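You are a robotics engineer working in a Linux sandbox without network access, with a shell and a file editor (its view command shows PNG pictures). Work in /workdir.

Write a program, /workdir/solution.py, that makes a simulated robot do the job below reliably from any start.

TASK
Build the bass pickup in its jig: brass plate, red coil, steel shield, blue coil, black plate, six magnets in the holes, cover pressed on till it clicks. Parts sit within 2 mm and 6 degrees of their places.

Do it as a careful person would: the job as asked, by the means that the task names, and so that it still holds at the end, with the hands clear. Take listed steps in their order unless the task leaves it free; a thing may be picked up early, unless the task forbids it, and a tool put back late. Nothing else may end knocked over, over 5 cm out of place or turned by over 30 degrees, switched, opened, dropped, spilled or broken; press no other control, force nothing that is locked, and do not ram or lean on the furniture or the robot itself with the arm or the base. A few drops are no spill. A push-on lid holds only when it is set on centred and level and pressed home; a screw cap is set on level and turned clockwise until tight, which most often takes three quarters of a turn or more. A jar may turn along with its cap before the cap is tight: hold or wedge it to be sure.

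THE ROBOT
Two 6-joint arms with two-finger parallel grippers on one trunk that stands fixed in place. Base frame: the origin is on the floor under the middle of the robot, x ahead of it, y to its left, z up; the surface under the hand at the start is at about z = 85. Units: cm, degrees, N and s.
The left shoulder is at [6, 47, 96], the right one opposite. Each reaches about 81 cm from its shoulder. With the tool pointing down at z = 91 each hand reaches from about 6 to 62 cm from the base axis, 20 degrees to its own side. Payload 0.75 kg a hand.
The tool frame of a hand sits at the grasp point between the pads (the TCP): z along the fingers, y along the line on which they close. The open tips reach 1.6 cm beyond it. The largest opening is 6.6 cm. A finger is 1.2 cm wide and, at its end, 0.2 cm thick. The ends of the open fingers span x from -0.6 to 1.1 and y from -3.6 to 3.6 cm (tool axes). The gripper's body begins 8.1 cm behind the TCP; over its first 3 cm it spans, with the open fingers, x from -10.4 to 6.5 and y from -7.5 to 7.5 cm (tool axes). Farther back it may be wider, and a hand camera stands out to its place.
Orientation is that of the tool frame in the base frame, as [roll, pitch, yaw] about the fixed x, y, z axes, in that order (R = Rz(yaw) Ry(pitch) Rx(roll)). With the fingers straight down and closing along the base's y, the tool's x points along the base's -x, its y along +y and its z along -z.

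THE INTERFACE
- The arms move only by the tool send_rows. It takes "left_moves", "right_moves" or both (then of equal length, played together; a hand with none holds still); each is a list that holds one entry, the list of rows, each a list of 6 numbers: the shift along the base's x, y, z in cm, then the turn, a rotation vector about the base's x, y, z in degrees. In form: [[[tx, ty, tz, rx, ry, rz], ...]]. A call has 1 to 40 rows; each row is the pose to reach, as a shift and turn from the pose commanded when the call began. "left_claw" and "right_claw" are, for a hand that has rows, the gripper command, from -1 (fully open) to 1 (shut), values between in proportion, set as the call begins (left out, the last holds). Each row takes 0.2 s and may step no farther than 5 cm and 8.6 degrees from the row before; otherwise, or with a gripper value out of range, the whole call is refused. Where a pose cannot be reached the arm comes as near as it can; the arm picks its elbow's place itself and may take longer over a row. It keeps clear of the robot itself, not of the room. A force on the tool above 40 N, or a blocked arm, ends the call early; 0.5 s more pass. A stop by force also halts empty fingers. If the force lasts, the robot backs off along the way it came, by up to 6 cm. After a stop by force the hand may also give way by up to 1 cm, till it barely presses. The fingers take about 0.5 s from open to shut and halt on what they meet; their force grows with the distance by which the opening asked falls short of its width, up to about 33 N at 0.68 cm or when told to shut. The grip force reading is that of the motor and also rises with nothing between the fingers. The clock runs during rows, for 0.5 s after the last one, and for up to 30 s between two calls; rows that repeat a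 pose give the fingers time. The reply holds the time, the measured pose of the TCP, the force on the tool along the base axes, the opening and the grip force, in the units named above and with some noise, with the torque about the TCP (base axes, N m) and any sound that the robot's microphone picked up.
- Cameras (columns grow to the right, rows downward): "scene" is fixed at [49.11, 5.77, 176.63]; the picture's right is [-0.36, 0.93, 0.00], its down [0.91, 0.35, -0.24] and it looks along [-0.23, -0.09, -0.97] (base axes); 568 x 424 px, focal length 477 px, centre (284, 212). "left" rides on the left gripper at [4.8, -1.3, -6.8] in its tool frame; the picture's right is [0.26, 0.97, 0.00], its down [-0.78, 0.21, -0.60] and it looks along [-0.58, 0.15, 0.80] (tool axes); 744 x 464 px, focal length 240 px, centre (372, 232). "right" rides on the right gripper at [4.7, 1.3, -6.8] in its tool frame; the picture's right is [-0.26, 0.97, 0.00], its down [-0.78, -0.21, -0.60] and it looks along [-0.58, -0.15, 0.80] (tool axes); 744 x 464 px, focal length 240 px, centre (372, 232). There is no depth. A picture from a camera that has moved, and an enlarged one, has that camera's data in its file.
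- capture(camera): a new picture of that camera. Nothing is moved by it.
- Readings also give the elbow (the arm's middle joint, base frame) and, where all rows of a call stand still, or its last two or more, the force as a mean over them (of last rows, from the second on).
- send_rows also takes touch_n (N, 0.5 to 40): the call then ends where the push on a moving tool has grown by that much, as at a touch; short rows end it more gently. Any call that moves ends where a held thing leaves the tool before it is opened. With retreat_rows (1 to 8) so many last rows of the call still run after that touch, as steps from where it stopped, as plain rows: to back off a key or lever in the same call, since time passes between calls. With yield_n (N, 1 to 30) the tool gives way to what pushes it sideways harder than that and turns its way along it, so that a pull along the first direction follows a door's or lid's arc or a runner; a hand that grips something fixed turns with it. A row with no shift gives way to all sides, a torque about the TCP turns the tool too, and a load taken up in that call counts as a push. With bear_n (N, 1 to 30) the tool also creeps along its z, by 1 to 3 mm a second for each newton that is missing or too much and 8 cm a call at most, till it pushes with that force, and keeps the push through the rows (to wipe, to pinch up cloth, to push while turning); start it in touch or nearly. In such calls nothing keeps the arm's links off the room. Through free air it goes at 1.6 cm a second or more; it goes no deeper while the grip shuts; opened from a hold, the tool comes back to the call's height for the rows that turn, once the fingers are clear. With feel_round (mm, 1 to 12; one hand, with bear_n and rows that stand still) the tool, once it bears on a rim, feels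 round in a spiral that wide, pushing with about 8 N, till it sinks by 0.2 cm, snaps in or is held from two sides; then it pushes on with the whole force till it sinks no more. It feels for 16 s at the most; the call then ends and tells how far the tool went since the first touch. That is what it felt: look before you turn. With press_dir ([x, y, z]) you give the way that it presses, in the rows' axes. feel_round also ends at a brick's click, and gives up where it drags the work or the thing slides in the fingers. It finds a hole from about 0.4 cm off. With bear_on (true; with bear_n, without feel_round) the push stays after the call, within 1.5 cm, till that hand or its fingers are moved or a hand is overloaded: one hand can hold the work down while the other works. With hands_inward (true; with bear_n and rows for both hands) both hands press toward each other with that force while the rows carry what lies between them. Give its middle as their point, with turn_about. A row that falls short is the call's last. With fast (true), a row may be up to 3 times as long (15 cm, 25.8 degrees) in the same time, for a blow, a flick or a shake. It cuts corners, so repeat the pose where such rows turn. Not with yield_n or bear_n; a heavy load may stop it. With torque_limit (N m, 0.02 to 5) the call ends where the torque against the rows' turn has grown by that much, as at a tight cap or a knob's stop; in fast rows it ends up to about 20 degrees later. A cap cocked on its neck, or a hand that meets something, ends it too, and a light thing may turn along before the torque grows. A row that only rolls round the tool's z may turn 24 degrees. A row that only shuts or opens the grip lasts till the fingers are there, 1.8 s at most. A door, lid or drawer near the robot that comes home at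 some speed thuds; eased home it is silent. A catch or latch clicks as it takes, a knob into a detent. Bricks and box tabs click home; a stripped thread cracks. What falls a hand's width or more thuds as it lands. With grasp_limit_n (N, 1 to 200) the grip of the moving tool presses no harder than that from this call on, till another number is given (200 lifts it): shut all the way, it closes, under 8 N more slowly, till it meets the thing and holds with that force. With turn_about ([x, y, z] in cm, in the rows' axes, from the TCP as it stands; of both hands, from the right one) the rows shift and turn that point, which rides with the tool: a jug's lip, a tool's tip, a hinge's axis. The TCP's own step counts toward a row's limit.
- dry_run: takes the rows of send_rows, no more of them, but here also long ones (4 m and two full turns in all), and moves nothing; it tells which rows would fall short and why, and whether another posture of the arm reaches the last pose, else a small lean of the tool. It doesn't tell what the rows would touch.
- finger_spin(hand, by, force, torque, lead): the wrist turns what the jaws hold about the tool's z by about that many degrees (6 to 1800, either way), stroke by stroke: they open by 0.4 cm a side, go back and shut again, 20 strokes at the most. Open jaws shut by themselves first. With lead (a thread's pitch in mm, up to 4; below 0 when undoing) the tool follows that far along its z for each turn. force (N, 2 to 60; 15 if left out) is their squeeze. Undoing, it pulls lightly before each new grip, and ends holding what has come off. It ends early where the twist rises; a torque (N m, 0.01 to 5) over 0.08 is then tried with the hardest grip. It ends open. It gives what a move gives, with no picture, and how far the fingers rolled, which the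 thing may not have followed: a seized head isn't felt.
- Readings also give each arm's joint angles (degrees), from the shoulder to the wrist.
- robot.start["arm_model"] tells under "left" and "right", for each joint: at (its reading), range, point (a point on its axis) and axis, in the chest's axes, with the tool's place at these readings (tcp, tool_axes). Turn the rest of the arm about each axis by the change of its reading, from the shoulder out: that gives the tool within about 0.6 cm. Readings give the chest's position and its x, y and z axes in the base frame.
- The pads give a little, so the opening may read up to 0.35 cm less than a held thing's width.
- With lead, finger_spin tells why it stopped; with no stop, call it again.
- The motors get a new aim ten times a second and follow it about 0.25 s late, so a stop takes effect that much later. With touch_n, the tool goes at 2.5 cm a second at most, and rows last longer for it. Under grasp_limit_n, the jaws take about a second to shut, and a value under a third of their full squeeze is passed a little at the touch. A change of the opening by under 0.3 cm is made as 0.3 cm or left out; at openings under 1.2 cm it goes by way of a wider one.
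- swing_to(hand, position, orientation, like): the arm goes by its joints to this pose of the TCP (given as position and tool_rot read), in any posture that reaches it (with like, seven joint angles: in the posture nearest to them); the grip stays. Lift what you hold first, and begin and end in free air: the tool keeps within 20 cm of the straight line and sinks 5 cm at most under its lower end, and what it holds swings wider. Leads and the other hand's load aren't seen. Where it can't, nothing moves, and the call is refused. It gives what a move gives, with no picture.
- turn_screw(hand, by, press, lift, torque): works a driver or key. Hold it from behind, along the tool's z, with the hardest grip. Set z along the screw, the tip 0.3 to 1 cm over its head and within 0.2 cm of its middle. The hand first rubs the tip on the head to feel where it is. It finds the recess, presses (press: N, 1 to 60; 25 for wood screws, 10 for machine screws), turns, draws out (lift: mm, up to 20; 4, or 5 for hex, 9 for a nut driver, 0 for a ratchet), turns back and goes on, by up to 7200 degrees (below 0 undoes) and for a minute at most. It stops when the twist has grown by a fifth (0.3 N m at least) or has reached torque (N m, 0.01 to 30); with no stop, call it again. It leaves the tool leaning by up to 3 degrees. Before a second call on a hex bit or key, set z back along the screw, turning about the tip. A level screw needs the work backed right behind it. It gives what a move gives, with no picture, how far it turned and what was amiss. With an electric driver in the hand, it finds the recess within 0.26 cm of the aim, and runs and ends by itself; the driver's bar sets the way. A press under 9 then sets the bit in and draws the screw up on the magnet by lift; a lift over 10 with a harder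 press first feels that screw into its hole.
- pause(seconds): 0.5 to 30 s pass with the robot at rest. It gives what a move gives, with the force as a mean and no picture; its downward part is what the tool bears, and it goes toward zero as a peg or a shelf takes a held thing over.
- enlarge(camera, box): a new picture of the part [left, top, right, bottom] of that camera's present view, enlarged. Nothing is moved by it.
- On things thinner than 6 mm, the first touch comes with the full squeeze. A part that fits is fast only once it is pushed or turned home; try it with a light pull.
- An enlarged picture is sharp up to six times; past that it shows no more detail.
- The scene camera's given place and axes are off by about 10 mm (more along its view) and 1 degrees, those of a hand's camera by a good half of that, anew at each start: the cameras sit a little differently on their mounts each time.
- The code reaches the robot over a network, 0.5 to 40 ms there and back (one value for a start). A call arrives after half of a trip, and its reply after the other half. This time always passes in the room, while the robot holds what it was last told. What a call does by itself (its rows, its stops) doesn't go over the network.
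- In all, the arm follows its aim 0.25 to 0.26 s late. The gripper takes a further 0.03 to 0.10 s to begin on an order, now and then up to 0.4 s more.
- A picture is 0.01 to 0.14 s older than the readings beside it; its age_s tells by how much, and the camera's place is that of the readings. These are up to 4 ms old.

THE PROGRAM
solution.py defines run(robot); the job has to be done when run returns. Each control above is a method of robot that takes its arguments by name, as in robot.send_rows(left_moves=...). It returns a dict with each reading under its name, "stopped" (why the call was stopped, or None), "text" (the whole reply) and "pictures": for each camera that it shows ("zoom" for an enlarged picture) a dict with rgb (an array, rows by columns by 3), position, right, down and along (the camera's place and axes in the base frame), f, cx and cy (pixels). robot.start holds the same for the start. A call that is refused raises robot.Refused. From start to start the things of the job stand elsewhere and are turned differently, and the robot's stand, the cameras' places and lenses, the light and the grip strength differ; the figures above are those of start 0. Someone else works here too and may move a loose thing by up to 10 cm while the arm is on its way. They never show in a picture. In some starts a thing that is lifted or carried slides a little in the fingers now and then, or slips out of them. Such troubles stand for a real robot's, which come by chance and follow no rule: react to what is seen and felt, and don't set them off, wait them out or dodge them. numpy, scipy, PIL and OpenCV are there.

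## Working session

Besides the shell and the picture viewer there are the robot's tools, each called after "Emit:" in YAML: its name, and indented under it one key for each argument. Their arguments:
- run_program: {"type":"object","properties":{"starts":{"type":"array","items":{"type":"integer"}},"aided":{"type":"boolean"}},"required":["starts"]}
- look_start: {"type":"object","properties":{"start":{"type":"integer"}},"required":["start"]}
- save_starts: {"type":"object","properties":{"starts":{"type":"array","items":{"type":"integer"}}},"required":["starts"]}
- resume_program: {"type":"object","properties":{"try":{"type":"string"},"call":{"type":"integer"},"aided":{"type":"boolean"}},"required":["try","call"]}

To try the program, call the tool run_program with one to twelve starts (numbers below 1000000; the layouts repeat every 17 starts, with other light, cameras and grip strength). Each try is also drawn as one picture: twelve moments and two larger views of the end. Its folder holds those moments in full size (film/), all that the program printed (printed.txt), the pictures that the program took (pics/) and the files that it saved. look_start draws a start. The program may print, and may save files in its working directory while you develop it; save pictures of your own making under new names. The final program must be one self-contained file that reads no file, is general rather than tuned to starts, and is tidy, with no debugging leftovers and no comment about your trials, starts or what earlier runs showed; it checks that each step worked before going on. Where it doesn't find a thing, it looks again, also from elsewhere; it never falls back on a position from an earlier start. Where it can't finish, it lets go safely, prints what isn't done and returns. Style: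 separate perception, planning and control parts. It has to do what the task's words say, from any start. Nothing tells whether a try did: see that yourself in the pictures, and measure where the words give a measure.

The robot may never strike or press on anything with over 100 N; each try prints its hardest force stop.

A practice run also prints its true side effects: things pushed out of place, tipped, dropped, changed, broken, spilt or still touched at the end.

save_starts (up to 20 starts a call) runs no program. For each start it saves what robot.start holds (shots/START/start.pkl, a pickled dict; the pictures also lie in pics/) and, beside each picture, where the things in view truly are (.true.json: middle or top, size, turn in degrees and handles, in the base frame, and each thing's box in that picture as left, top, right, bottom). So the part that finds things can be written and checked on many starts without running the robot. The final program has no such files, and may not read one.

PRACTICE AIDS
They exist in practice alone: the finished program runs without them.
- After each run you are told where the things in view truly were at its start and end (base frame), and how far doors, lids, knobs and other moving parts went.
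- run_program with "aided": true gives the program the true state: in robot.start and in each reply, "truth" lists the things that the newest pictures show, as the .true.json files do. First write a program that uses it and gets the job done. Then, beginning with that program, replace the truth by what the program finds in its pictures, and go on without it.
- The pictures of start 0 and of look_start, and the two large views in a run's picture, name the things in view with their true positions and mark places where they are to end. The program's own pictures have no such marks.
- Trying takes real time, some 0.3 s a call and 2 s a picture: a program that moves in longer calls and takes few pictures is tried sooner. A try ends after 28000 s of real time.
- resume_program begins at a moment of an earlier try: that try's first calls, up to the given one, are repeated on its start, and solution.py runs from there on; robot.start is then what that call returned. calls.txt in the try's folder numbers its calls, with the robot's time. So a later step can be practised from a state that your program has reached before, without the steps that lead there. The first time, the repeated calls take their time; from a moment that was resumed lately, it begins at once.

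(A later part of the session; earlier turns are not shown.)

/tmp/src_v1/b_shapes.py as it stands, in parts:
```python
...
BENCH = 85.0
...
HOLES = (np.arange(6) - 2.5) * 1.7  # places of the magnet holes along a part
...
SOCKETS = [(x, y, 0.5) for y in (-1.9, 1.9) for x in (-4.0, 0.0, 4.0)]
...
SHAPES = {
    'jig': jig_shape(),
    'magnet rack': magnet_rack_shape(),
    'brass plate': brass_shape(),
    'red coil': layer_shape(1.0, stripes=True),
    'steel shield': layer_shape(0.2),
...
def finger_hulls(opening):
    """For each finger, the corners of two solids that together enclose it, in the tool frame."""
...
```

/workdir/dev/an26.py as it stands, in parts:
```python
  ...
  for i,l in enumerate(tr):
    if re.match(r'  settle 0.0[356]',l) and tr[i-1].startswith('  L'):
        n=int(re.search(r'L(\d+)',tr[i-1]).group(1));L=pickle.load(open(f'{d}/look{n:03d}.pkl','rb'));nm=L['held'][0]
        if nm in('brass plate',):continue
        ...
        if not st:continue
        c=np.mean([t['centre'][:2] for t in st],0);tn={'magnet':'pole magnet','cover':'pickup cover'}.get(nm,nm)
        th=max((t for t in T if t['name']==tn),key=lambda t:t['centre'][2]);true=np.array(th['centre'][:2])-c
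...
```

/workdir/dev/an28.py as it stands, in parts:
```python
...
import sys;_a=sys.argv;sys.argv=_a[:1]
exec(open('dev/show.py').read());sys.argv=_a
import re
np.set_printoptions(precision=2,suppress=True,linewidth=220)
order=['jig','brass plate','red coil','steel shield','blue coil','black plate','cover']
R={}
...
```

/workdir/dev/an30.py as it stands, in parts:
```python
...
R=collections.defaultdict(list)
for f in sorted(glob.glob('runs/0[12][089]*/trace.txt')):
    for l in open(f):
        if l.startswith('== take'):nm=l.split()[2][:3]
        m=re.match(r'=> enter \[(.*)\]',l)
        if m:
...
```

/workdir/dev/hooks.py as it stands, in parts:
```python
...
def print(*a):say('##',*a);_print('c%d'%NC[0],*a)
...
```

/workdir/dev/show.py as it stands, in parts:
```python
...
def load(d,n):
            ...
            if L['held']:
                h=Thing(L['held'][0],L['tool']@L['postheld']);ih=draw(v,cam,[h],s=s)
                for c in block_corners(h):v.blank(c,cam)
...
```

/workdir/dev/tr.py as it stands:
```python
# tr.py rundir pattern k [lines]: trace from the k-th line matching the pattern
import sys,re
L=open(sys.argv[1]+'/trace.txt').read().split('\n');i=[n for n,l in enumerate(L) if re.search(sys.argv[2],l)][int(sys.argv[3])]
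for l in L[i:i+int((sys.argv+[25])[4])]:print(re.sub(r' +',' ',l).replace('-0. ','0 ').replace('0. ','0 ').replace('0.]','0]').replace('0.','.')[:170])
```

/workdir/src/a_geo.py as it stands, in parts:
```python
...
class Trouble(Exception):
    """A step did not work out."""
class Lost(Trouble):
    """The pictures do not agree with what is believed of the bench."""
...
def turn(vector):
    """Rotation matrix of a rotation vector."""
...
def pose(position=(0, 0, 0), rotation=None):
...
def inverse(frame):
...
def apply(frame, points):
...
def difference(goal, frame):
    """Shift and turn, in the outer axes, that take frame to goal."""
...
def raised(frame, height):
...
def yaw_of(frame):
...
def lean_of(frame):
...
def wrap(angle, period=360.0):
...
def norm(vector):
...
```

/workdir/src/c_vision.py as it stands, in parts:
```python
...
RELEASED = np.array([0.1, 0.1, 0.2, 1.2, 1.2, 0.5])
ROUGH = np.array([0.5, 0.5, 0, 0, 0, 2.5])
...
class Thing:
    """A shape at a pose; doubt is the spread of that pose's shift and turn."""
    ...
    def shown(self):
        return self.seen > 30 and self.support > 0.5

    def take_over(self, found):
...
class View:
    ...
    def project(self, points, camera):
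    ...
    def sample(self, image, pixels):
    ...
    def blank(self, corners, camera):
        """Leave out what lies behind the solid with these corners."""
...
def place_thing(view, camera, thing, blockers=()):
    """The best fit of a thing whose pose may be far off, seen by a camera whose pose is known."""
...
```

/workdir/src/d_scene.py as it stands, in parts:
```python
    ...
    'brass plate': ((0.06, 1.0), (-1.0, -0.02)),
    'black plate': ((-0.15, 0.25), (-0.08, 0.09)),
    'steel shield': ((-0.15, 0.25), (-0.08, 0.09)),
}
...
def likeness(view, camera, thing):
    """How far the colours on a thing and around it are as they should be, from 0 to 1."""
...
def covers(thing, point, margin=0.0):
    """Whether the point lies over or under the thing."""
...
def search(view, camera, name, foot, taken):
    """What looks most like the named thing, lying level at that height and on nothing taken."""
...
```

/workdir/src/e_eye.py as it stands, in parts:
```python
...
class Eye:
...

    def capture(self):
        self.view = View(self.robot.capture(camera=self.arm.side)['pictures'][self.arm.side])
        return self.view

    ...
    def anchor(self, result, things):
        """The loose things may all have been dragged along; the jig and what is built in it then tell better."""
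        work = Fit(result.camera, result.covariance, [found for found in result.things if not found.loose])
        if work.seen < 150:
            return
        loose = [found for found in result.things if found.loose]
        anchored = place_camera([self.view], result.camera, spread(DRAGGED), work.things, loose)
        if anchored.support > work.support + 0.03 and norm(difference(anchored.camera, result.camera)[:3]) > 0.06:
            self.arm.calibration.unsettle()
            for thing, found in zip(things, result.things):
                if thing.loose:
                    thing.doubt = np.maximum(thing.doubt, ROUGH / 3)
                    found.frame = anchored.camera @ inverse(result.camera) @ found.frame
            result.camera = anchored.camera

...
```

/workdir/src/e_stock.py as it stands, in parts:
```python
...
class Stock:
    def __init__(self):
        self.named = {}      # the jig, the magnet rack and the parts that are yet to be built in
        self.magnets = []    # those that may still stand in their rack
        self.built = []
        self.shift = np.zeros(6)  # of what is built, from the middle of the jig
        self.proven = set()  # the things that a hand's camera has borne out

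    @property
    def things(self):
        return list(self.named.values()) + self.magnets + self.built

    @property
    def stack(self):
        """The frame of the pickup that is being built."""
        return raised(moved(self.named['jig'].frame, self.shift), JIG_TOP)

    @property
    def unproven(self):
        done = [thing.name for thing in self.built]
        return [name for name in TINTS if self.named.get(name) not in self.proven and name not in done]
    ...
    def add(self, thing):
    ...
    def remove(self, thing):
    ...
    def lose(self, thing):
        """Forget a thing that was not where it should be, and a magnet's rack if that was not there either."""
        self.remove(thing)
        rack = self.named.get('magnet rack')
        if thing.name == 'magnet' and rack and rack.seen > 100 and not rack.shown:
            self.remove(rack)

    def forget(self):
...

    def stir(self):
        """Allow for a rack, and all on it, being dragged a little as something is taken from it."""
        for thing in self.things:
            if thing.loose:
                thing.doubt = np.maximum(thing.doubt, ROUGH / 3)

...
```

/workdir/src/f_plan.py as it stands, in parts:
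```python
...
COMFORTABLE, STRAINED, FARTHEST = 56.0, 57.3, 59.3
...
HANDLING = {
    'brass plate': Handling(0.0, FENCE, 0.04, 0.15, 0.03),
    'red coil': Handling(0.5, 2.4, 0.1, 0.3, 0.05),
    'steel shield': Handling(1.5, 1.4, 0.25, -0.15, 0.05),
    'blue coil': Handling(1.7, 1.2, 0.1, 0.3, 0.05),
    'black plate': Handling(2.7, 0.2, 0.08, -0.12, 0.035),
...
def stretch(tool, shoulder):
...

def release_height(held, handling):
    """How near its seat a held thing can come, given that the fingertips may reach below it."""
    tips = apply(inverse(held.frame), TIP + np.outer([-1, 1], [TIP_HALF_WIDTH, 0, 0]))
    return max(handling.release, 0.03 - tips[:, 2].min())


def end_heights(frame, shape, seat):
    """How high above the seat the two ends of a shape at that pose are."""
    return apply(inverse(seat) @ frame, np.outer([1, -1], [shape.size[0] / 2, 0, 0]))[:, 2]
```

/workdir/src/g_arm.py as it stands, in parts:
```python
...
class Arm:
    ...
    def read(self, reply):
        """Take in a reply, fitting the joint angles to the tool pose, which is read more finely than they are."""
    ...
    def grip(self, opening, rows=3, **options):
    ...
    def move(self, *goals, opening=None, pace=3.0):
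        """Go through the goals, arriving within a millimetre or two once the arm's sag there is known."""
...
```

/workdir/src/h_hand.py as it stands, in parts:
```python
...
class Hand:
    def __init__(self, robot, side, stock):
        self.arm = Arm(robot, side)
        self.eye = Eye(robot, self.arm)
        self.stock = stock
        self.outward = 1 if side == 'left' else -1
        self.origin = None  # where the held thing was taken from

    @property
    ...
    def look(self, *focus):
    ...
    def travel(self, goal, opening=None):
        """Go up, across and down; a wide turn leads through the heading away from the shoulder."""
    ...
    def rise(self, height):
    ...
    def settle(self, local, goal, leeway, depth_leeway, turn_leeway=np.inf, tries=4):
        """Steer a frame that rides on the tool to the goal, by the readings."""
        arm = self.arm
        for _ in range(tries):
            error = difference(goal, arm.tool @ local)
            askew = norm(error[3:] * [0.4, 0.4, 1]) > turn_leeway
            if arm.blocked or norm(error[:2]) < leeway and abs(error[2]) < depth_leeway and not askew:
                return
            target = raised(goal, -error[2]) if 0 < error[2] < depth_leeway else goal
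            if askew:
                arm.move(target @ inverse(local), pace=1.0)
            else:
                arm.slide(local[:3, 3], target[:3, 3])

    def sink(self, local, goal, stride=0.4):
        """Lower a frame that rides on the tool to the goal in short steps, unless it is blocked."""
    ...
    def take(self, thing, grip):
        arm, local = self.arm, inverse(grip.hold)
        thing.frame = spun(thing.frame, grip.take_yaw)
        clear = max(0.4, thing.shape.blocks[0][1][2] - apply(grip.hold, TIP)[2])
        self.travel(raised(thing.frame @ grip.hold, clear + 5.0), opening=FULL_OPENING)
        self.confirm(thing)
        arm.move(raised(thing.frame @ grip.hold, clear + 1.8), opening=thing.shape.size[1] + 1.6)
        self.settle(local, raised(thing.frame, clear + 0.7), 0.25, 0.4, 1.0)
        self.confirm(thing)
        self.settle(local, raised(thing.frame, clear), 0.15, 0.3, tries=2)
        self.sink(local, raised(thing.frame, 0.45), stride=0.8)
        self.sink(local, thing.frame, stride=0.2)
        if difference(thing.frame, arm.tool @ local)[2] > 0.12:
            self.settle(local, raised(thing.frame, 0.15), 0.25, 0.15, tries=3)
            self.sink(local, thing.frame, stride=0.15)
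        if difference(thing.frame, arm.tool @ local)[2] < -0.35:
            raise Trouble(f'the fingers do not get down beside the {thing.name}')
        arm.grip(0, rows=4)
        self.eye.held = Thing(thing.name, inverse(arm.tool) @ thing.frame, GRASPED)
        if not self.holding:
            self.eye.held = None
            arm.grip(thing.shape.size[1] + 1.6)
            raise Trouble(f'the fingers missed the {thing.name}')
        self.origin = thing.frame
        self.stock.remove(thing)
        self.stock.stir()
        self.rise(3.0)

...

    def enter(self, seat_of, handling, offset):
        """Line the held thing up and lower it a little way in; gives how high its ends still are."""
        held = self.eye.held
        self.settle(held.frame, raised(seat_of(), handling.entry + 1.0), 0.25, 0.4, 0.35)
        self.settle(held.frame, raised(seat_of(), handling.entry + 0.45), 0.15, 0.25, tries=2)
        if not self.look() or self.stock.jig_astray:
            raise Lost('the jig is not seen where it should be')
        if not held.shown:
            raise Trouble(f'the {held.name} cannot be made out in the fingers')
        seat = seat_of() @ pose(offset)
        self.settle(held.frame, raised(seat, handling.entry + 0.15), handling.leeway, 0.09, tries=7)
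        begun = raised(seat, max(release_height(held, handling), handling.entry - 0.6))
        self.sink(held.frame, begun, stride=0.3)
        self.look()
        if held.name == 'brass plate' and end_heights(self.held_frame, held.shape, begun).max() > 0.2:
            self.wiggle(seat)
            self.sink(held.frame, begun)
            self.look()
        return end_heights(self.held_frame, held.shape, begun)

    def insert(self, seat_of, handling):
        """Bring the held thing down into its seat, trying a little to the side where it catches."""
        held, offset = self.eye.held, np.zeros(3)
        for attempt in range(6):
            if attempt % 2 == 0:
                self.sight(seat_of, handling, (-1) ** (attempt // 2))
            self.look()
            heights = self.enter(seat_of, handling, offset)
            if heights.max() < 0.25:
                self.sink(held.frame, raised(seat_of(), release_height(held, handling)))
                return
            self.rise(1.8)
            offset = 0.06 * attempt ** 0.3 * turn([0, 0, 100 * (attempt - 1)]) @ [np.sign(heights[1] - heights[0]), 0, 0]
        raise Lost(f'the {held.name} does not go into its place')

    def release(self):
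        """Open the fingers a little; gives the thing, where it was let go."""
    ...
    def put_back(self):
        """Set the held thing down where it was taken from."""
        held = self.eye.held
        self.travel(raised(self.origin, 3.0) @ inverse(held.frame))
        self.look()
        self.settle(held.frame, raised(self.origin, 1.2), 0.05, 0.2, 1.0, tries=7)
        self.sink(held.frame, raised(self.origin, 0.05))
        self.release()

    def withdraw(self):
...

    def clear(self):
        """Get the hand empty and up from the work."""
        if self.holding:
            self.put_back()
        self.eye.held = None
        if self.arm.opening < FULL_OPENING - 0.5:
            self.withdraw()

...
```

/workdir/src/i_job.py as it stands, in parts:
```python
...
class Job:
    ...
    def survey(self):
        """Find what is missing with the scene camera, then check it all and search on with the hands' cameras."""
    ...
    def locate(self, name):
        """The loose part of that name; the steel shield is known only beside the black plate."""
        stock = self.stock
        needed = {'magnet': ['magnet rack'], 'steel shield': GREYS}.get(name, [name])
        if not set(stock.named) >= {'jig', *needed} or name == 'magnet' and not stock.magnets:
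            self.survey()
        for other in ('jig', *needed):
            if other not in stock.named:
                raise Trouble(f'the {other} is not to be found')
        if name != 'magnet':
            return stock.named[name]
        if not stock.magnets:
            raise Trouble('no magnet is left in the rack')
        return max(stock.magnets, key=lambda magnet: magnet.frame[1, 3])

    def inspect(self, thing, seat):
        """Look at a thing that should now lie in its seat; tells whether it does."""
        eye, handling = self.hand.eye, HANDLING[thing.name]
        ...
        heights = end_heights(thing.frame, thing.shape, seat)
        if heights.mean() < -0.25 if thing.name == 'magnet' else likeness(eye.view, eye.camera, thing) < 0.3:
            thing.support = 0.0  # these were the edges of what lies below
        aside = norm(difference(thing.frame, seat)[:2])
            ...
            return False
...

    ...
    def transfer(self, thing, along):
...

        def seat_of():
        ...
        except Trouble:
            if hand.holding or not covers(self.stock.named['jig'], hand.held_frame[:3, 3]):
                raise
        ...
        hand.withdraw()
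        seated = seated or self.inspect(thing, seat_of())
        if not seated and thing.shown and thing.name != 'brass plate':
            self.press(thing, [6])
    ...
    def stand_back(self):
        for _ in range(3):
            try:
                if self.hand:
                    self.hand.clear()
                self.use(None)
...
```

```bash
cd /workdir && cat > dev/an31.py <<'EOF'
# entries: true offset of held from the stack at the look after the sink, and the estimated one
import sys;_a=sys.argv;sys.argv=_a[:1]
exec(open('dev/show.py').read());sys.argv=_a
import re
np.set_printoptions(precision=2,suppress=True,linewidth=220)
for d in [a for a in sys.argv[1:] if '/' in a]:
  tr=open(d+'/trace.txt').read().split('\n')
  for i,l in enumerate(tr):
    m=re.match(r'=> enter \[(.*)\]',l)
    if m and (max(map(float,m.group(1).split()))>=.25 or 'all' in sys.argv):
        n=int(re.search(r'L(\d+)',tr[i-1]).group(1));L=pickle.load(open(f'{d}/look{n:03d}.pkl','rb'));nm=L['held'][0]
        T=L['truth'];st=[t for t in T if t['name'] in SHAPES and t['name']!=nm and t['name'] in [x[0] for x,lo in zip(L['things'],L['loose']) if not lo]]
        if not st:continue
        c=np.mean([t['centre'][:2] for t in st],0);tn={'magnet':'pole magnet','cover':'pickup cover'}.get(nm,nm)
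        th=max((t for t in T if t['name']==tn),key=lambda t:t['centre'][2]);true=np.array(th['centre'][:2])-c
        P=dict(L['post']);B=P['brass plate'];H=L['tool']@L['postheld']
        est=apply(H,[0,0,SHAPES[nm].size[2]/2])[:2]-B[:2,3];a=np.radians(-90-(wrap(yaw_of(B)+90,180)-90));est=turn([0,0,np.degrees(a)])[:2,:2]@est
        if nm=='magnet':k=HOLES[np.argmin(abs(HOLES-true[1]))];true[1]-=k;est[1]-=k
        prev=[x for x in tr[i-5:i] if x.startswith('  settle 0.0')]
        print(d[-2:],'L%d'%n,L['side'][0],nm[:3],'true',true,'est',est,'yaw',th['yaw'],'%.1f'%wrap(yaw_of(H)-yaw_of(B),180),'lean %.1f'%lean_of(H),m.group(1),re.sub(' +',' ',prev[-1][13:]) if prev else '')
EOF
python dev/an31.py runs/020_start{46,57,58,59,60}; python dev/an31.py runs/020_start54 | head -2
```

```text
46 L46 l mag true [ 0.   -0.05] est [ 0.26 -0.27] yaw -74.0 35.5 lean 2.2 0.33 0.36  n=2 [-0.01 0.01 0.04 0.62 -0.06 -0.04] 
46 L49 l mag true [ 0.2  -0.15] est [ 0.14 -0.17] yaw -74.0 35.4 lean 0.6 0.6 0.6  n=7 [-0. 0.07 -0.04 1.22 0.87 -0.14] 
57 L24 r ste true [0. 0.] est [0.06 0.04] yaw 90.0 0.3 lean 0.9 0.78 0.96  n=7 [-0.06 -0.03 -0.11 0.81 -0.34 -0.26] B
58 L18 l red true [ 0.1 -0.1] est [ 0.15 -0.16] yaw -90.0 0.1 lean 0.5 0.64 0.57  n=6 [ 0.02 -0.03 0.01 -0.52 -0.29 0.01] 
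58 L21 l red true [ 0.  -0.4] est [ 0.   -0.03] yaw -90.0 -0.0 lean 1.2 0.68 0.58  n=6 [ 0.02 -0.02 0.05 1.66 0.77 0.23] 
58 L64 r mag true [0.1  0.21] est [-0.04  0.05] yaw -71.0 -23.0 lean 3.3 0.74 0.8   n=5 [ 0.02 -0.01 0.01 -0.03 -0.52 0.03] 
59 L24 r ste true [0. 0.] est [-0.01  0.  ] yaw 90.0 -0.0 lean 5.2 -0.71  0.39  n=2 [ 0.01 0.04 0.03 0.27 0.55 -0.41] 
59 L27 r ste true [0.1  0.05] est [0.05 0.12] yaw 90.0 0.1 lean 0.7 0.59 0.47  n=1 [ 0.02 -0.02 -0.06 0.1 -0.08 -0.21] 
59 L69 r mag true [0.   0.05] est [ 0.01 -0.02] yaw -83.0 -27.4 lean 1.5 0.54 0.52  n=6 [ 0.01 -0.03 -0.05 -0.3 -0.13 -0.11] 
59 L72 r mag true [0.2  0.25] est [0.12 0.16] yaw -84.0 -28.1 lean 0.3 1.25 1.25  n=1 [-0.11 -0.16 -0.5 0.05 -0.37 0.36] B
59 L75 r mag true [0.1  0.25] est [0.1  0.12] yaw -83.0 -27.2 lean 1.1 0.66 0.64  n=4 [-0. -0.02 0.03 -0.4 0.25 -0.88] 
59 L78 r mag true [0.2  0.15] est [0.13 0.11] yaw -83.0 -27.9 lean 0.3 0.73 0.73  n=2 [-0. -0.04 0.02 0.09 -0.38 0.14] 
60 L64 r mag true [0.   0.05] est [ 0.04 -0.01] yaw -77.0 -27.7 lean 1.4 0.47 0.45  n=2 [ 0.01 0.05 -0.01 -0.32 0.18 -0.15] 
54 L23 r red true [0.  0.1] est [-0.01  0.03] yaw 90.0 -0.0 lean 0.2 0.53 0.52  n=2 [-0.03 -0.01 -0.07 0.07 -0.13 0.03] 
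54 L40 l blu true [0. 0.] est [ 0.04 -0.07] yaw -90.0 -0.1 lean 4.0 -0.42  0.42  n=4 [ 0.01 -0.02 0.06 -4.4 -0.34 0.17] 
```

```bash
cd /workdir && python dev/tr.py runs/020_start58 'take red' 0 40 | grep -E "L[0-9]+|enter"; python dev/show.py runs/020_start58 15 17 19 20 21 22 s=1 
```

```text
 L13 c62 l ok=1 d=[-.01 -.08 .01 0 .25 .05] red:1512/87 moved [0 -.02 0 0 0 .05]
 L14 c65 l ok=1 d=[ .01 -.02 -.05 .1 -.01 .03] red:1802/88 moved [ 0 -.01 0 0 0 .06]
 L15 c72 l ok=1 d=[ .08 .04 .13 .25 -.06 -.14] jig:245/62 bra:282/52 held 1827/94 [ 0 .1 -.04 .28 .39 .36]
 L16 c74 l ok=1 d=[-.06 0 -.08 -.14 -.24 .12] jig:271/78 held 1822/90 [-.01 0 .01 .08 -.04 0 ]
 L17 c77 l ok=1 d=[ .01 -.02 -.03 -.05 -.02 .01] jig:465/94 held 1822/93 [0 0 0 .03 -.13 -.01]
 L18 c86 l ok=1 d=[-.01 -.02 .01 -.05 .06 .04] jig:470/94 held 1820/91 [ 0 0 0 0 .15 .01]
=> enter [.64 .57] 
 L19 c88 l ok=1 d=[ 0 .01 -.02 .07 -.04 -.03] jig:280/84 held 1822/92 [0 0 -.01 -.06 .03 -.02]
 L20 c91 l ok=1 d=[ 0 .4 .02 -.31 .09 -.17] jig:475/89 held 1820/92 [0 0 0 -.01 .03 -.03]
 L21 c100 l ok=1 d=[0 .01 .03 -.03 -.1 .03] jig:467/76 held 1790/89 [ .03 0 .04 .23 2.21 -.19]
=> enter [.68 .58] 
 L22 c103 l ok=1 d=[ .03 -.19 -.05 .11 .01 .17] jig:246/75 held 1790/87 [ 0 0 .01 -.04 .08 -.02]
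 L23 c105 l ok=1 d=[-.02 -.01 .01 .04 -.11 -.01] jig:278/68 held 1787/86 [ 0 0 0 -.08 .12 0 ]
 L24 c108 l ok=1 d=[ .03 .02 .01 .08 .06 0 ] jig:464/83 held 1790/89 [ 0 0 .01 .01 -.03 -.02]
 L25 c115 l ok=1 d=[ .01 -.06 0 .01 -.09 .01] jig:471/93 bra:115/57 held 1790/91 [0 0 0 -.01 .01 0 ]
=> enter [-.03 -.06] 
 L26 c121 l ok=1 d=[0 -.02 -.02 .02 -.01 .04] jig:543/85 red:1847/91 bra:634/45 moved [-.01 .02 .03 .27 -.13 .08]
 L27 c126 r ok=1 d=[-.06 -.07 -.12 -.05 -.29 .07] ste:660/94 moved [-.03 .04 0 0 0 -.13]
```

View /workdir/dev/a.png

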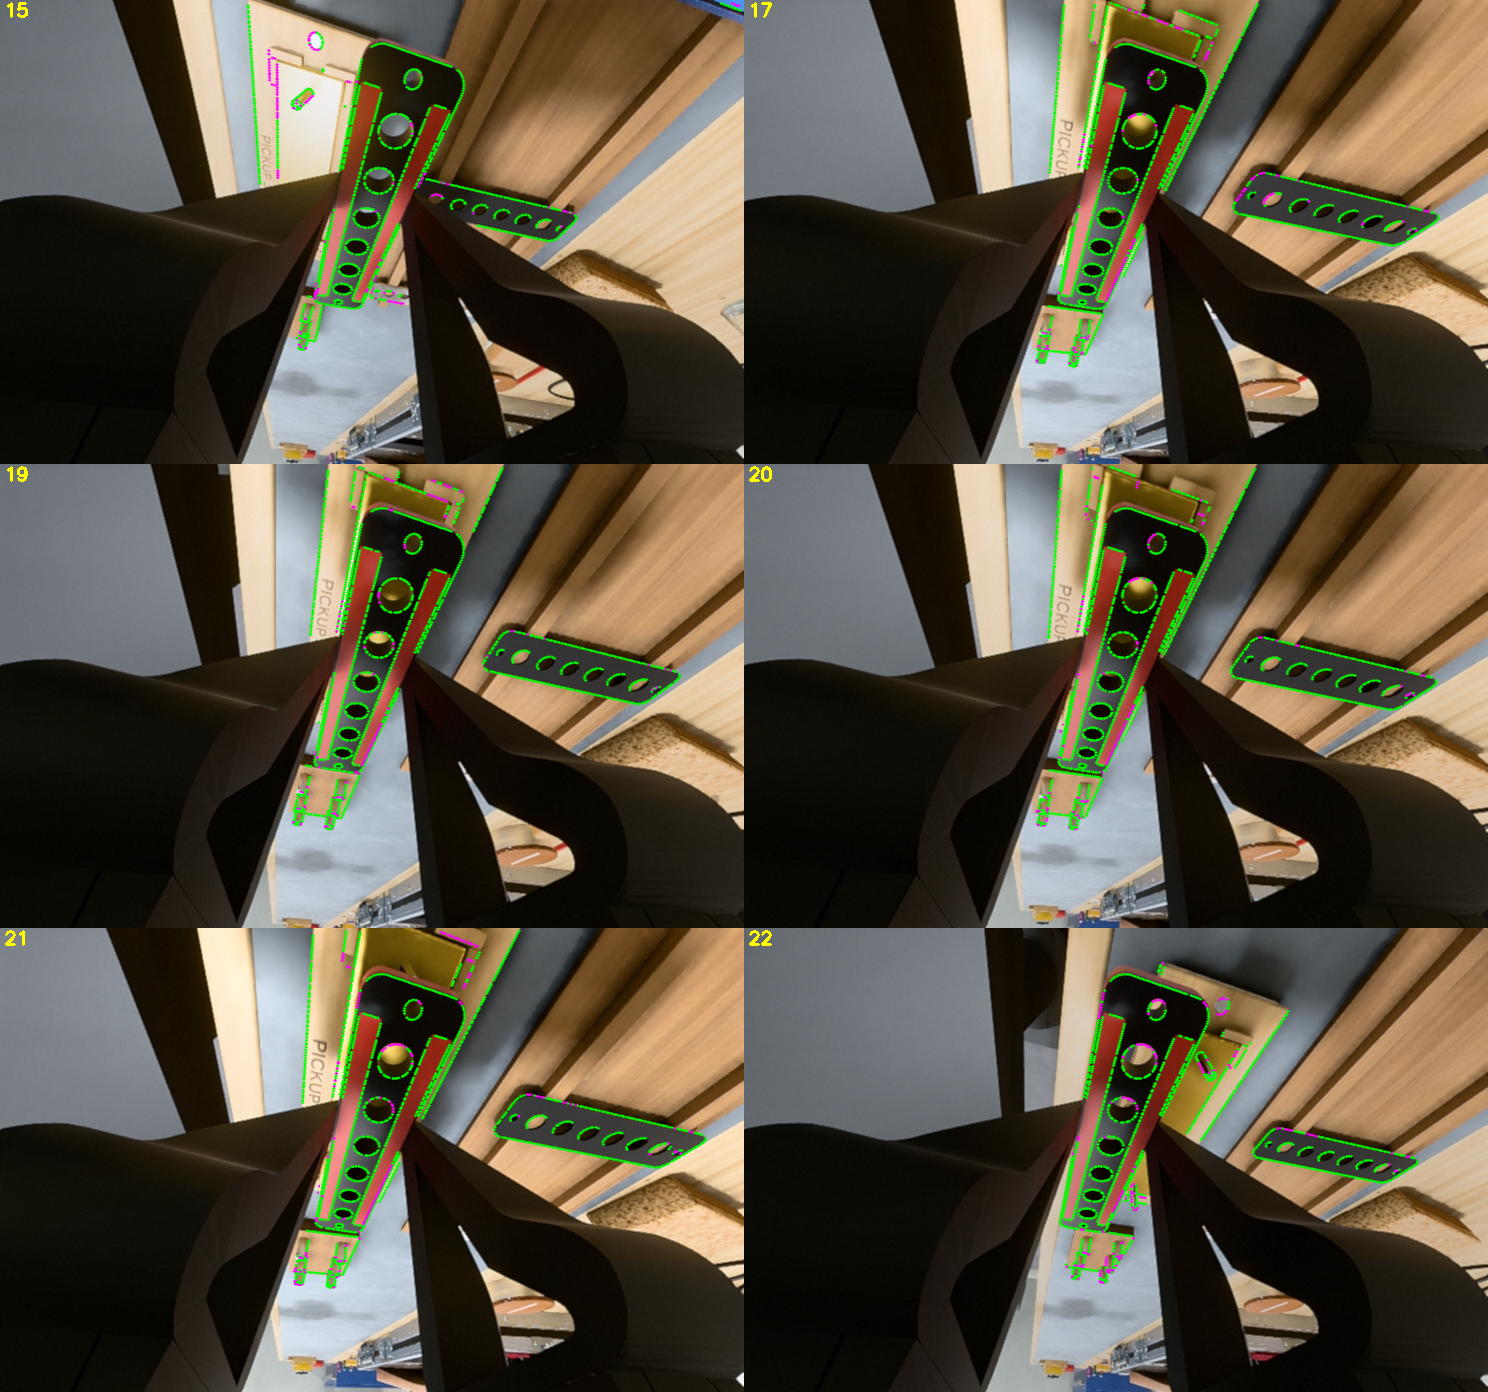

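```bash
cd /workdir && cat > dev/an32.py <<'EOF'
# support of magnets in the rack, and of empty sockets
import sys;_a=sys.argv;sys.argv=_a[:1]
exec(open('dev/show.py').read());sys.argv=_a
import re
np.set_printoptions(precision=2,suppress=True,linewidth=220)
full,empty,fb,eb=[],[],[],[]
def shine(v,cam,t):
    a=np.radians(np.arange(0,360,45));ring=np.c_[np.cos(a),np.sin(a),0*a]
    P=lambda r:v.sample(v.rgb,v.project(apply(t.frame,ring*r+[0,0,2.8]),cam)[None])[0].astype(float)
    i,o=P(.2),P(.7);return np.median(i[:,2])/(np.median(o[:,2])+5)
for d in sys.argv[1:]:
  tr=open(d+'/trace.txt').read().split('\n')
  for i,l in enumerate(tr):
    if l.startswith('== take magnet') and tr[i+1].startswith('  L'):
        n=int(re.search(r'L(\d+)',tr[i+1]).group(1));L,v=load(d,n);cam=L['tool']@L['mount']
        for h in finger_hulls(L['opening']):v.blank(h,L['mount'])
        W=[Thing(a,f) for a,f in L['post']];rack=[t for t in W if t.name=='magnet rack'][0]
        for s in SOCKETS:
            f=rack.frame@pose(s)
            m=[t for t in W if t.name=='magnet' and norm(t.frame[:2,3]-f[:2,3])<1]
            t=place_thing(v,cam,Thing('magnet',f,ROUGH/3),[w for w in W if w not in m])
            if t.seen>60:
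                (full if m else empty).append(t.support);(fb if m else eb).append(shine(v,cam,t))
for k,x in(('full',full),('empty',empty),('fb',fb),('eb',eb)):print(k,len(x),np.percentile(x,[0,1,5,25,50,75,95,99,100]))
EOF
python dev/an32.py runs/019_start{47,48,49,50,51} runs/020_start{46,55,56,58,59,60}
```

```text
full 195 [0.53 0.53 0.57 0.65 0.78 0.84 0.9  0.93 0.99]
empty 151 [0.1  0.11 0.16 0.22 0.27 0.33 0.73 0.8  0.9 ]
fb 195 [0.9  0.91 0.96 1.58 1.83 2.09 2.57 3.08 8.53]
eb 151 [0.02 0.16 0.42 0.84 0.92 0.95 1.01 1.15 4.34]
```

```bash
cd /workdir && python - <<'EOF'
def sub(f,a,b):
    s=open(f).read();assert s.count(a)==1,(f,a,s.count(a));open(f,'w').write(s.replace(a,b))
# anchor
sub('src/e_eye.py','''        if work.seen < 150:
            return
''','''        if work.seen < 150 or self.held and any(covers(found, self.held_frame[:3, 3]) for found in work.things):
            return
''')
sub('src/e_eye.py','''    def capture(self):''','''    @property
    def held_frame(self):
        return self.arm.tool @ self.held.frame

    def capture(self):''')
sub('src/h_hand.py','''    @property
    def held_frame(self):
        return self.arm.tool @ self.eye.held.frame

''','')
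s=open('src/h_hand.py').read().replace('self.held_frame','self.eye.held_frame');open('src/h_hand.py','w').write(s)
sub('src/i_job.py','hand.held_frame','hand.eye.held_frame')
# magnets
sub('src/c_vision.py','''        return self.seen > 30 and self.support > 0.5
''','''        """A magnet mirrors its surroundings, so that less of its outline stands out."""
        return self.seen > 30 and self.support > (0.4 if self.name == 'magnet' else 0.5)
''')
sub('src/e_stock.py','''        """Forget a thing that was not where it should be, and a magnet's rack if that was not there either."""
        self.remove(thing)
        rack = self.named.get('magnet rack')
        if thing.name == 'magnet' and rack and rack.seen > 100 and not rack.shown:
            self.remove(rack)
''','''        """Forget a thing that was not where it should be; with a magnet, what else was amiss at its rack."""
        self.remove(thing)
        if thing.name == 'magnet':
            for other in self.things:
                if other.loose and other.name.startswith('magnet') and other.seen > 60 and not other.shown:
                    self.remove(other)
''')
sub('src/i_job.py','''        if not set(stock.named) >= {'jig', *needed} or name == 'magnet' and not stock.magnets:
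            self.survey()''','''        if not set(stock.named) >= {'jig', *needed}:
            self.survey()''')
sub('src/i_job.py','''        if not stock.magnets:
            raise Trouble('no magnet is left in the rack')
''','''        if not stock.magnets:
            stock.add(stock.named['magnet rack'])
''')
EOF
cat > /tmp/new_job.py <<'EOF'
EOF
grep -n "def inspect" -A16 src/i_job.py | head -5
```

```text
74:    def inspect(self, thing, seat):
75-        """Look at a thing that should now lie in its seat; tells whether it does."""
76-        eye, handling = self.hand.eye, HANDLING[thing.name]
77-        thing.frame, thing.doubt = seat, RELEASED
78-        self.hand.look(thing)
```

```bash
cd /workdir && python - <<'EOF'
def sub(f,a,b):
    s=open(f).read();assert s.count(a)==1,(f,a,s.count(a));open(f,'w').write(s.replace(a,b))
sub('src/d_scene.py','''    'black plate': ((-0.15, 0.25), (-0.08, 0.09)),
    'steel shield': ((-0.15, 0.25), (-0.08, 0.09)),''','''    'black plate': ((-0.15, 0.25), (-0.11, 0.09)),
    'steel shield': ((-0.15, 0.25), (-0.11, 0.09)),''')
sub('src/e_stock.py','''    def stir(self):''','''    def uncovered(self, view, camera, part):
        """Whether the colours where a new part should lie are rather those of the layer below."""
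        below = [Thing(thing.name, part.frame, shape=part.shape) for thing in self.built if thing.name != 'magnet']
        return any(likeness(view, camera, thing) > likeness(view, camera, part) + 0.2 for thing in below[-1:])

    def stir(self):''')
sub('src/i_job.py','''        eye, handling = self.hand.eye, HANDLING[thing.name]
        thing.frame, thing.doubt = seat, RELEASED
        self.hand.look(thing)
        if thing.support < 0.7:
''','''        eye, handling, magnet = self.hand.eye, HANDLING[thing.name], thing.name == 'magnet'
        thing.frame, thing.doubt = seat, RELEASED
        self.hand.look(thing)
        if thing.support < (0.55 if magnet else 0.7):
''')
sub('src/i_job.py','''        if heights.mean() < -0.25 if thing.name == 'magnet' else likeness(eye.view, eye.camera, thing) < 0.3:
''','''        if heights.mean() < -0.25 or not magnet and self.stock.uncovered(eye.view, eye.camera, thing):
''')
sub('src/i_job.py','''        seated = seated or self.inspect(thing, seat_of())
        if not seated and thing.shown''','''        for vantage in plan_inspections(seat_of(), grip):
            if not seated:
                hand.travel(vantage)
                seated = self.inspect(thing, seat_of())
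        if not seated and thing.shown''')
sub('src/f_plan.py','''def release_height(''','''def plan_inspections(seat, grip):
    return [seat @ pose(offset) @ grip.hold for offset in ((0, 0, 5), (-3, 3, 6), (-3, -3, 6))]


def plan_return(origin, taken_with, held, shoulder):
    """How to lay a held thing back: level, unless it has turned so far in the fingers that this strains the arm."""
    if stretch(origin @ inverse(held.frame), shoulder) < max(STRAINED, stretch(taken_with, shoulder)) + 0.3:
        return origin
    leaning = pose(origin[:3, 3], (taken_with @ held.frame)[:3, :3])
    return raised(leaning, -end_heights(leaning, held.shape, origin).min())


def release_height(''')
sub('src/f_plan.py','''def end_heights(''','''def skew(error):
    """How much a difference of two poses is turned; a lean counts for less than a turn about the upright."""
    return norm(error[3:] * [0.4, 0.4, 1])


def end_heights(''')
sub('src/h_hand.py','''norm(error[3:] * [0.4, 0.4, 1]) > turn_leeway''','''skew(error) > turn_leeway''')
sub('src/h_hand.py','''        self.origin = None  # where the held thing was taken from
''','''        self.origin = None  # the poses of the held thing and of the tool as it was taken
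''')
sub('src/h_hand.py','''        self.origin = thing.frame
''','''        self.origin = thing.frame, arm.tool
''')
sub('src/h_hand.py','''        self.travel(raised(self.origin, 3.0) @ inverse(held.frame))
        self.look()
        self.settle(held.frame, raised(self.origin, 1.2), 0.05, 0.2, 1.0, tries=7)
        self.sink(held.frame, raised(self.origin, 0.05))
        self.release()
''','''        self.travel(raised(self.origin[1], 5.0))
        self.look()
        goal = plan_return(*self.origin, held, self.arm.shoulder)
        self.settle(held.frame, raised(goal, 1.2), 0.05, 0.2, 1.0, tries=7)
        self.sink(held.frame, raised(goal, 0.05))
        self.release()

    def set_down(self):
        """Lower the held thing onto whatever is below it."""
        below = pose([*self.eye.held_frame[:2, 3], BENCH])
        self.sink(self.eye.held.frame, below, stride=0.7)
        self.release()
''')
sub('src/h_hand.py','''    def clear(self):
        """Get the hand empty and up from the work."""
        if self.holding:
            self.put_back()
''','''    def clear(self, anywhere=False):
        """Get the hand empty and up from the work."""
        if self.holding and anywhere:
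            self.set_down()
        elif self.holding:
            self.put_back()
''')
sub('src/i_job.py','''        for _ in range(3):
            try:
                if self.hand:
                    self.hand.clear()''','''        for anywhere in (False, True, True):
            try:
                if self.hand:
                    self.hand.clear(anywhere)''')
sub('src/h_hand.py','''    def enter(self, seat_of, handling, offset):
        """Line the held thing up and lower it a little way in; gives how high its ends still are."""
        held = self.eye.held
        self.settle(held.frame, raised(seat_of(), handling.entry + 1.0), 0.25, 0.4, 0.35)
        self.settle(held.frame, raised(seat_of(), handling.entry + 0.45), 0.15, 0.25, tries=2)
        if not self.look() or self.stock.jig_astray:
            raise Lost('the jig is not seen where it should be')
        if not held.shown:
            raise Trouble(f'the {held.name} cannot be made out in the fingers')
        seat =''','''    def line_up(self, seat_of, handling):
        """Hold the thing square just above where it enters, even if it turns in the fingers meanwhile."""
        held = self.eye.held
        for _ in range(3):
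            self.settle(held.frame, raised(seat_of(), handling.entry + 1.0), 0.25, 0.4, 0.35)
            self.settle(held.frame, raised(seat_of(), handling.entry + 0.45), 0.15, 0.25, tries=2)
            if not self.look() or self.stock.jig_astray:
                raise Lost('the jig is not seen where it should be')
            if not held.shown:
                raise Trouble(f'the {held.name} cannot be made out in the fingers')
            if skew(difference(seat_of(), self.eye.held_frame)) < (1.2 if held.name == 'magnet' else 0.8):
                return

    def back_off(self, seat):
        """Lift the held thing out again, levelled first so that it cannot jam on a pin and lift the rest."""
        held, frame = self.eye.held, self.eye.held_frame
        slope = np.ptp(end_heights(frame, held.shape, seat))
        if slope > 0.25:
            self.arm.move(raised(pose(frame[:3, 3], seat[:3, :3]), slope / 2) @ inverse(held.frame), pace=1.0)
        self.rise(1.8)

    def enter(self, seat_of, handling, offset):
        """Line the held thing up and lower it a little way in; gives how high its ends still are."""
        held = self.eye.held
        self.line_up(seat_of, handling)
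        seat =''')
sub('src/h_hand.py','''            self.rise(1.8)
            offset =''','''            self.back_off(seat_of())
            offset =''')
EOF
dev/build.sh dev/hooks.py; sed -n 1,40p dev/t20.py
```

```text
1838 solution.py
# offline survey: scene picture + saved survey looks
exec(open('dev/replay.py').read().split("if __name__")[0])
import io,contextlib,re
from PIL import Image
for d in sys.argv[1:]:
    f=sorted(glob.glob(d+'/pics/*scene.png'))[1];J=json.load(open(f[:-3]+'json'));J['rgb']=np.array(Image.open(f).convert('RGB'))
    scene=View(J);S=Stock();T=truth(int(d.split('start')[1])%17);t0=time.time()
    S.guess_missing(scene,scene.camera);S.gauge(scene);miss=[n for n in TINTS if n not in S.named]
    N=int(re.search(r'views (\d+)',open(d+'/trace.txt').read()).group(1));sights=[];done=set();searched=0;log=[]
    for n in range(1,N+1):
        L,v=load(d,n);a=arms[L['side']];e=eyes[L['side']]
        if L['side'] not in done:a.calibration.state=L['state'].copy();a.calibration.covariance=L['cov'].copy();done.add(L['side'])
        else:a.calibration.travelled(L['q']-a.joints)
        a.joints=L['q'];a.opening=L['opening'];e.mount=L['mount'];e.held=None
        def cap():e.view=v;return v
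        e.capture=cap
        if e.look(S.things):sights.append((e.view,e.camera));S.review(*sights[-1])
        log.append(' '.join('%s%d'%(t.name[:2],100*t.support) for t in S.named.values() if t.seen>100 and t.support<.7))
        if n>=4:
            u=S.unproven;S.prove_missing(sights[searched:]);searched=len(sights)
            if not S.unproven:break
    S.conclude(sights)
    print(d[-7:],'n',n,'miss',miss,u,S.unproven,'%.0fs'%(time.time()-t0),compare(list(S.named.values()),T),[t.name for t in S.named.values() if t.frame[2,3]<86 and t.name not in FURNISHINGS],log)
```

```bash
cd /workdir && time python dev/t20.py runs/020_start{54,55,56,57,58,59,60} 2>&1 | cut -c1-260
```

```text
start54 n 4 miss [] [] [] 7s scale 0.999 yaw -0.3 shift (-1.8 0.6) res mag(-0.00 0.04) cov(0.00 0.01) blu(-0.04 -0.00) red(-0.06 -0.01) bra(0.04 -0.02) bla(-0.01 0.01) ste(0.06 -0.03) [] ['', '', '', '']
start55 n 4 miss [] [] [] 7s scale 1.005 yaw -0.3 shift (0.7 1.2) res mag(0.03 0.07) cov(-0.02 0.05) blu(0.01 0.03) red(-0.00 -0.06) bra(-0.03 0.00) bla(0.02 -0.07) ste(-0.01 -0.03) [] ['', '', '', '']
start56 n 4 miss [] [] [] 7s scale 1.002 yaw 0.0 shift (-0.5 0.6) res mag(0.04 0.01) cov(0.03 0.03) blu(0.01 0.01) red(-0.04 0.01) bra(-0.02 -0.03) bla(-0.03 0.01) ste(0.02 -0.02) [] ['', 'br67', '', '']
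start57 n 4 miss [] [] [] 7s scale 1.001 yaw 0.1 shift (-2.2 0.6) res mag(-0.00 0.04) cov(0.02 0.02) blu(-0.01 0.01) red(-0.01 -0.00) bra(-0.06 -0.05) bla(0.03 0.01) ste(0.03 -0.03) [] ['', '', '', '']
start58 n 4 miss [] [] [] 7s scale 1.002 yaw 0.4 shift (-0.2 0.1) res mag(-0.03 0.03) cov(-0.05 -0.01) blu(0.00 0.03) red(0.04 -0.02) bra(0.02 -0.00) bla(0.02 -0.01) ste(0.00 -0.01) [] ['br69', '', '', '']
start59 n 4 miss [] [] [] 7s scale 1.001 yaw 0.7 shift (0.2 -0.8) res mag(0.02 0.03) cov(-0.03 0.03) blu(0.03 -0.00) red(-0.01 0.01) bra(-0.02 -0.04) bla(0.02 -0.01) ste(-0.01 -0.02) [] ['', '', 'br62', 'br66']
start60 n 4 miss [] [] [] 7s scale 1.001 yaw 0.1 shift (0.5 -0.4) res mag(0.03 0.03) cov(0.01 0.03) blu(0.00 0.01) red(-0.02 0.00) bra(-0.01 -0.04) bla(-0.04 -0.01) ste(0.03 -0.02) [] ['', '', '', '']
real	0m49.719s
user	1m3.556s
sys	0m0.559s
```

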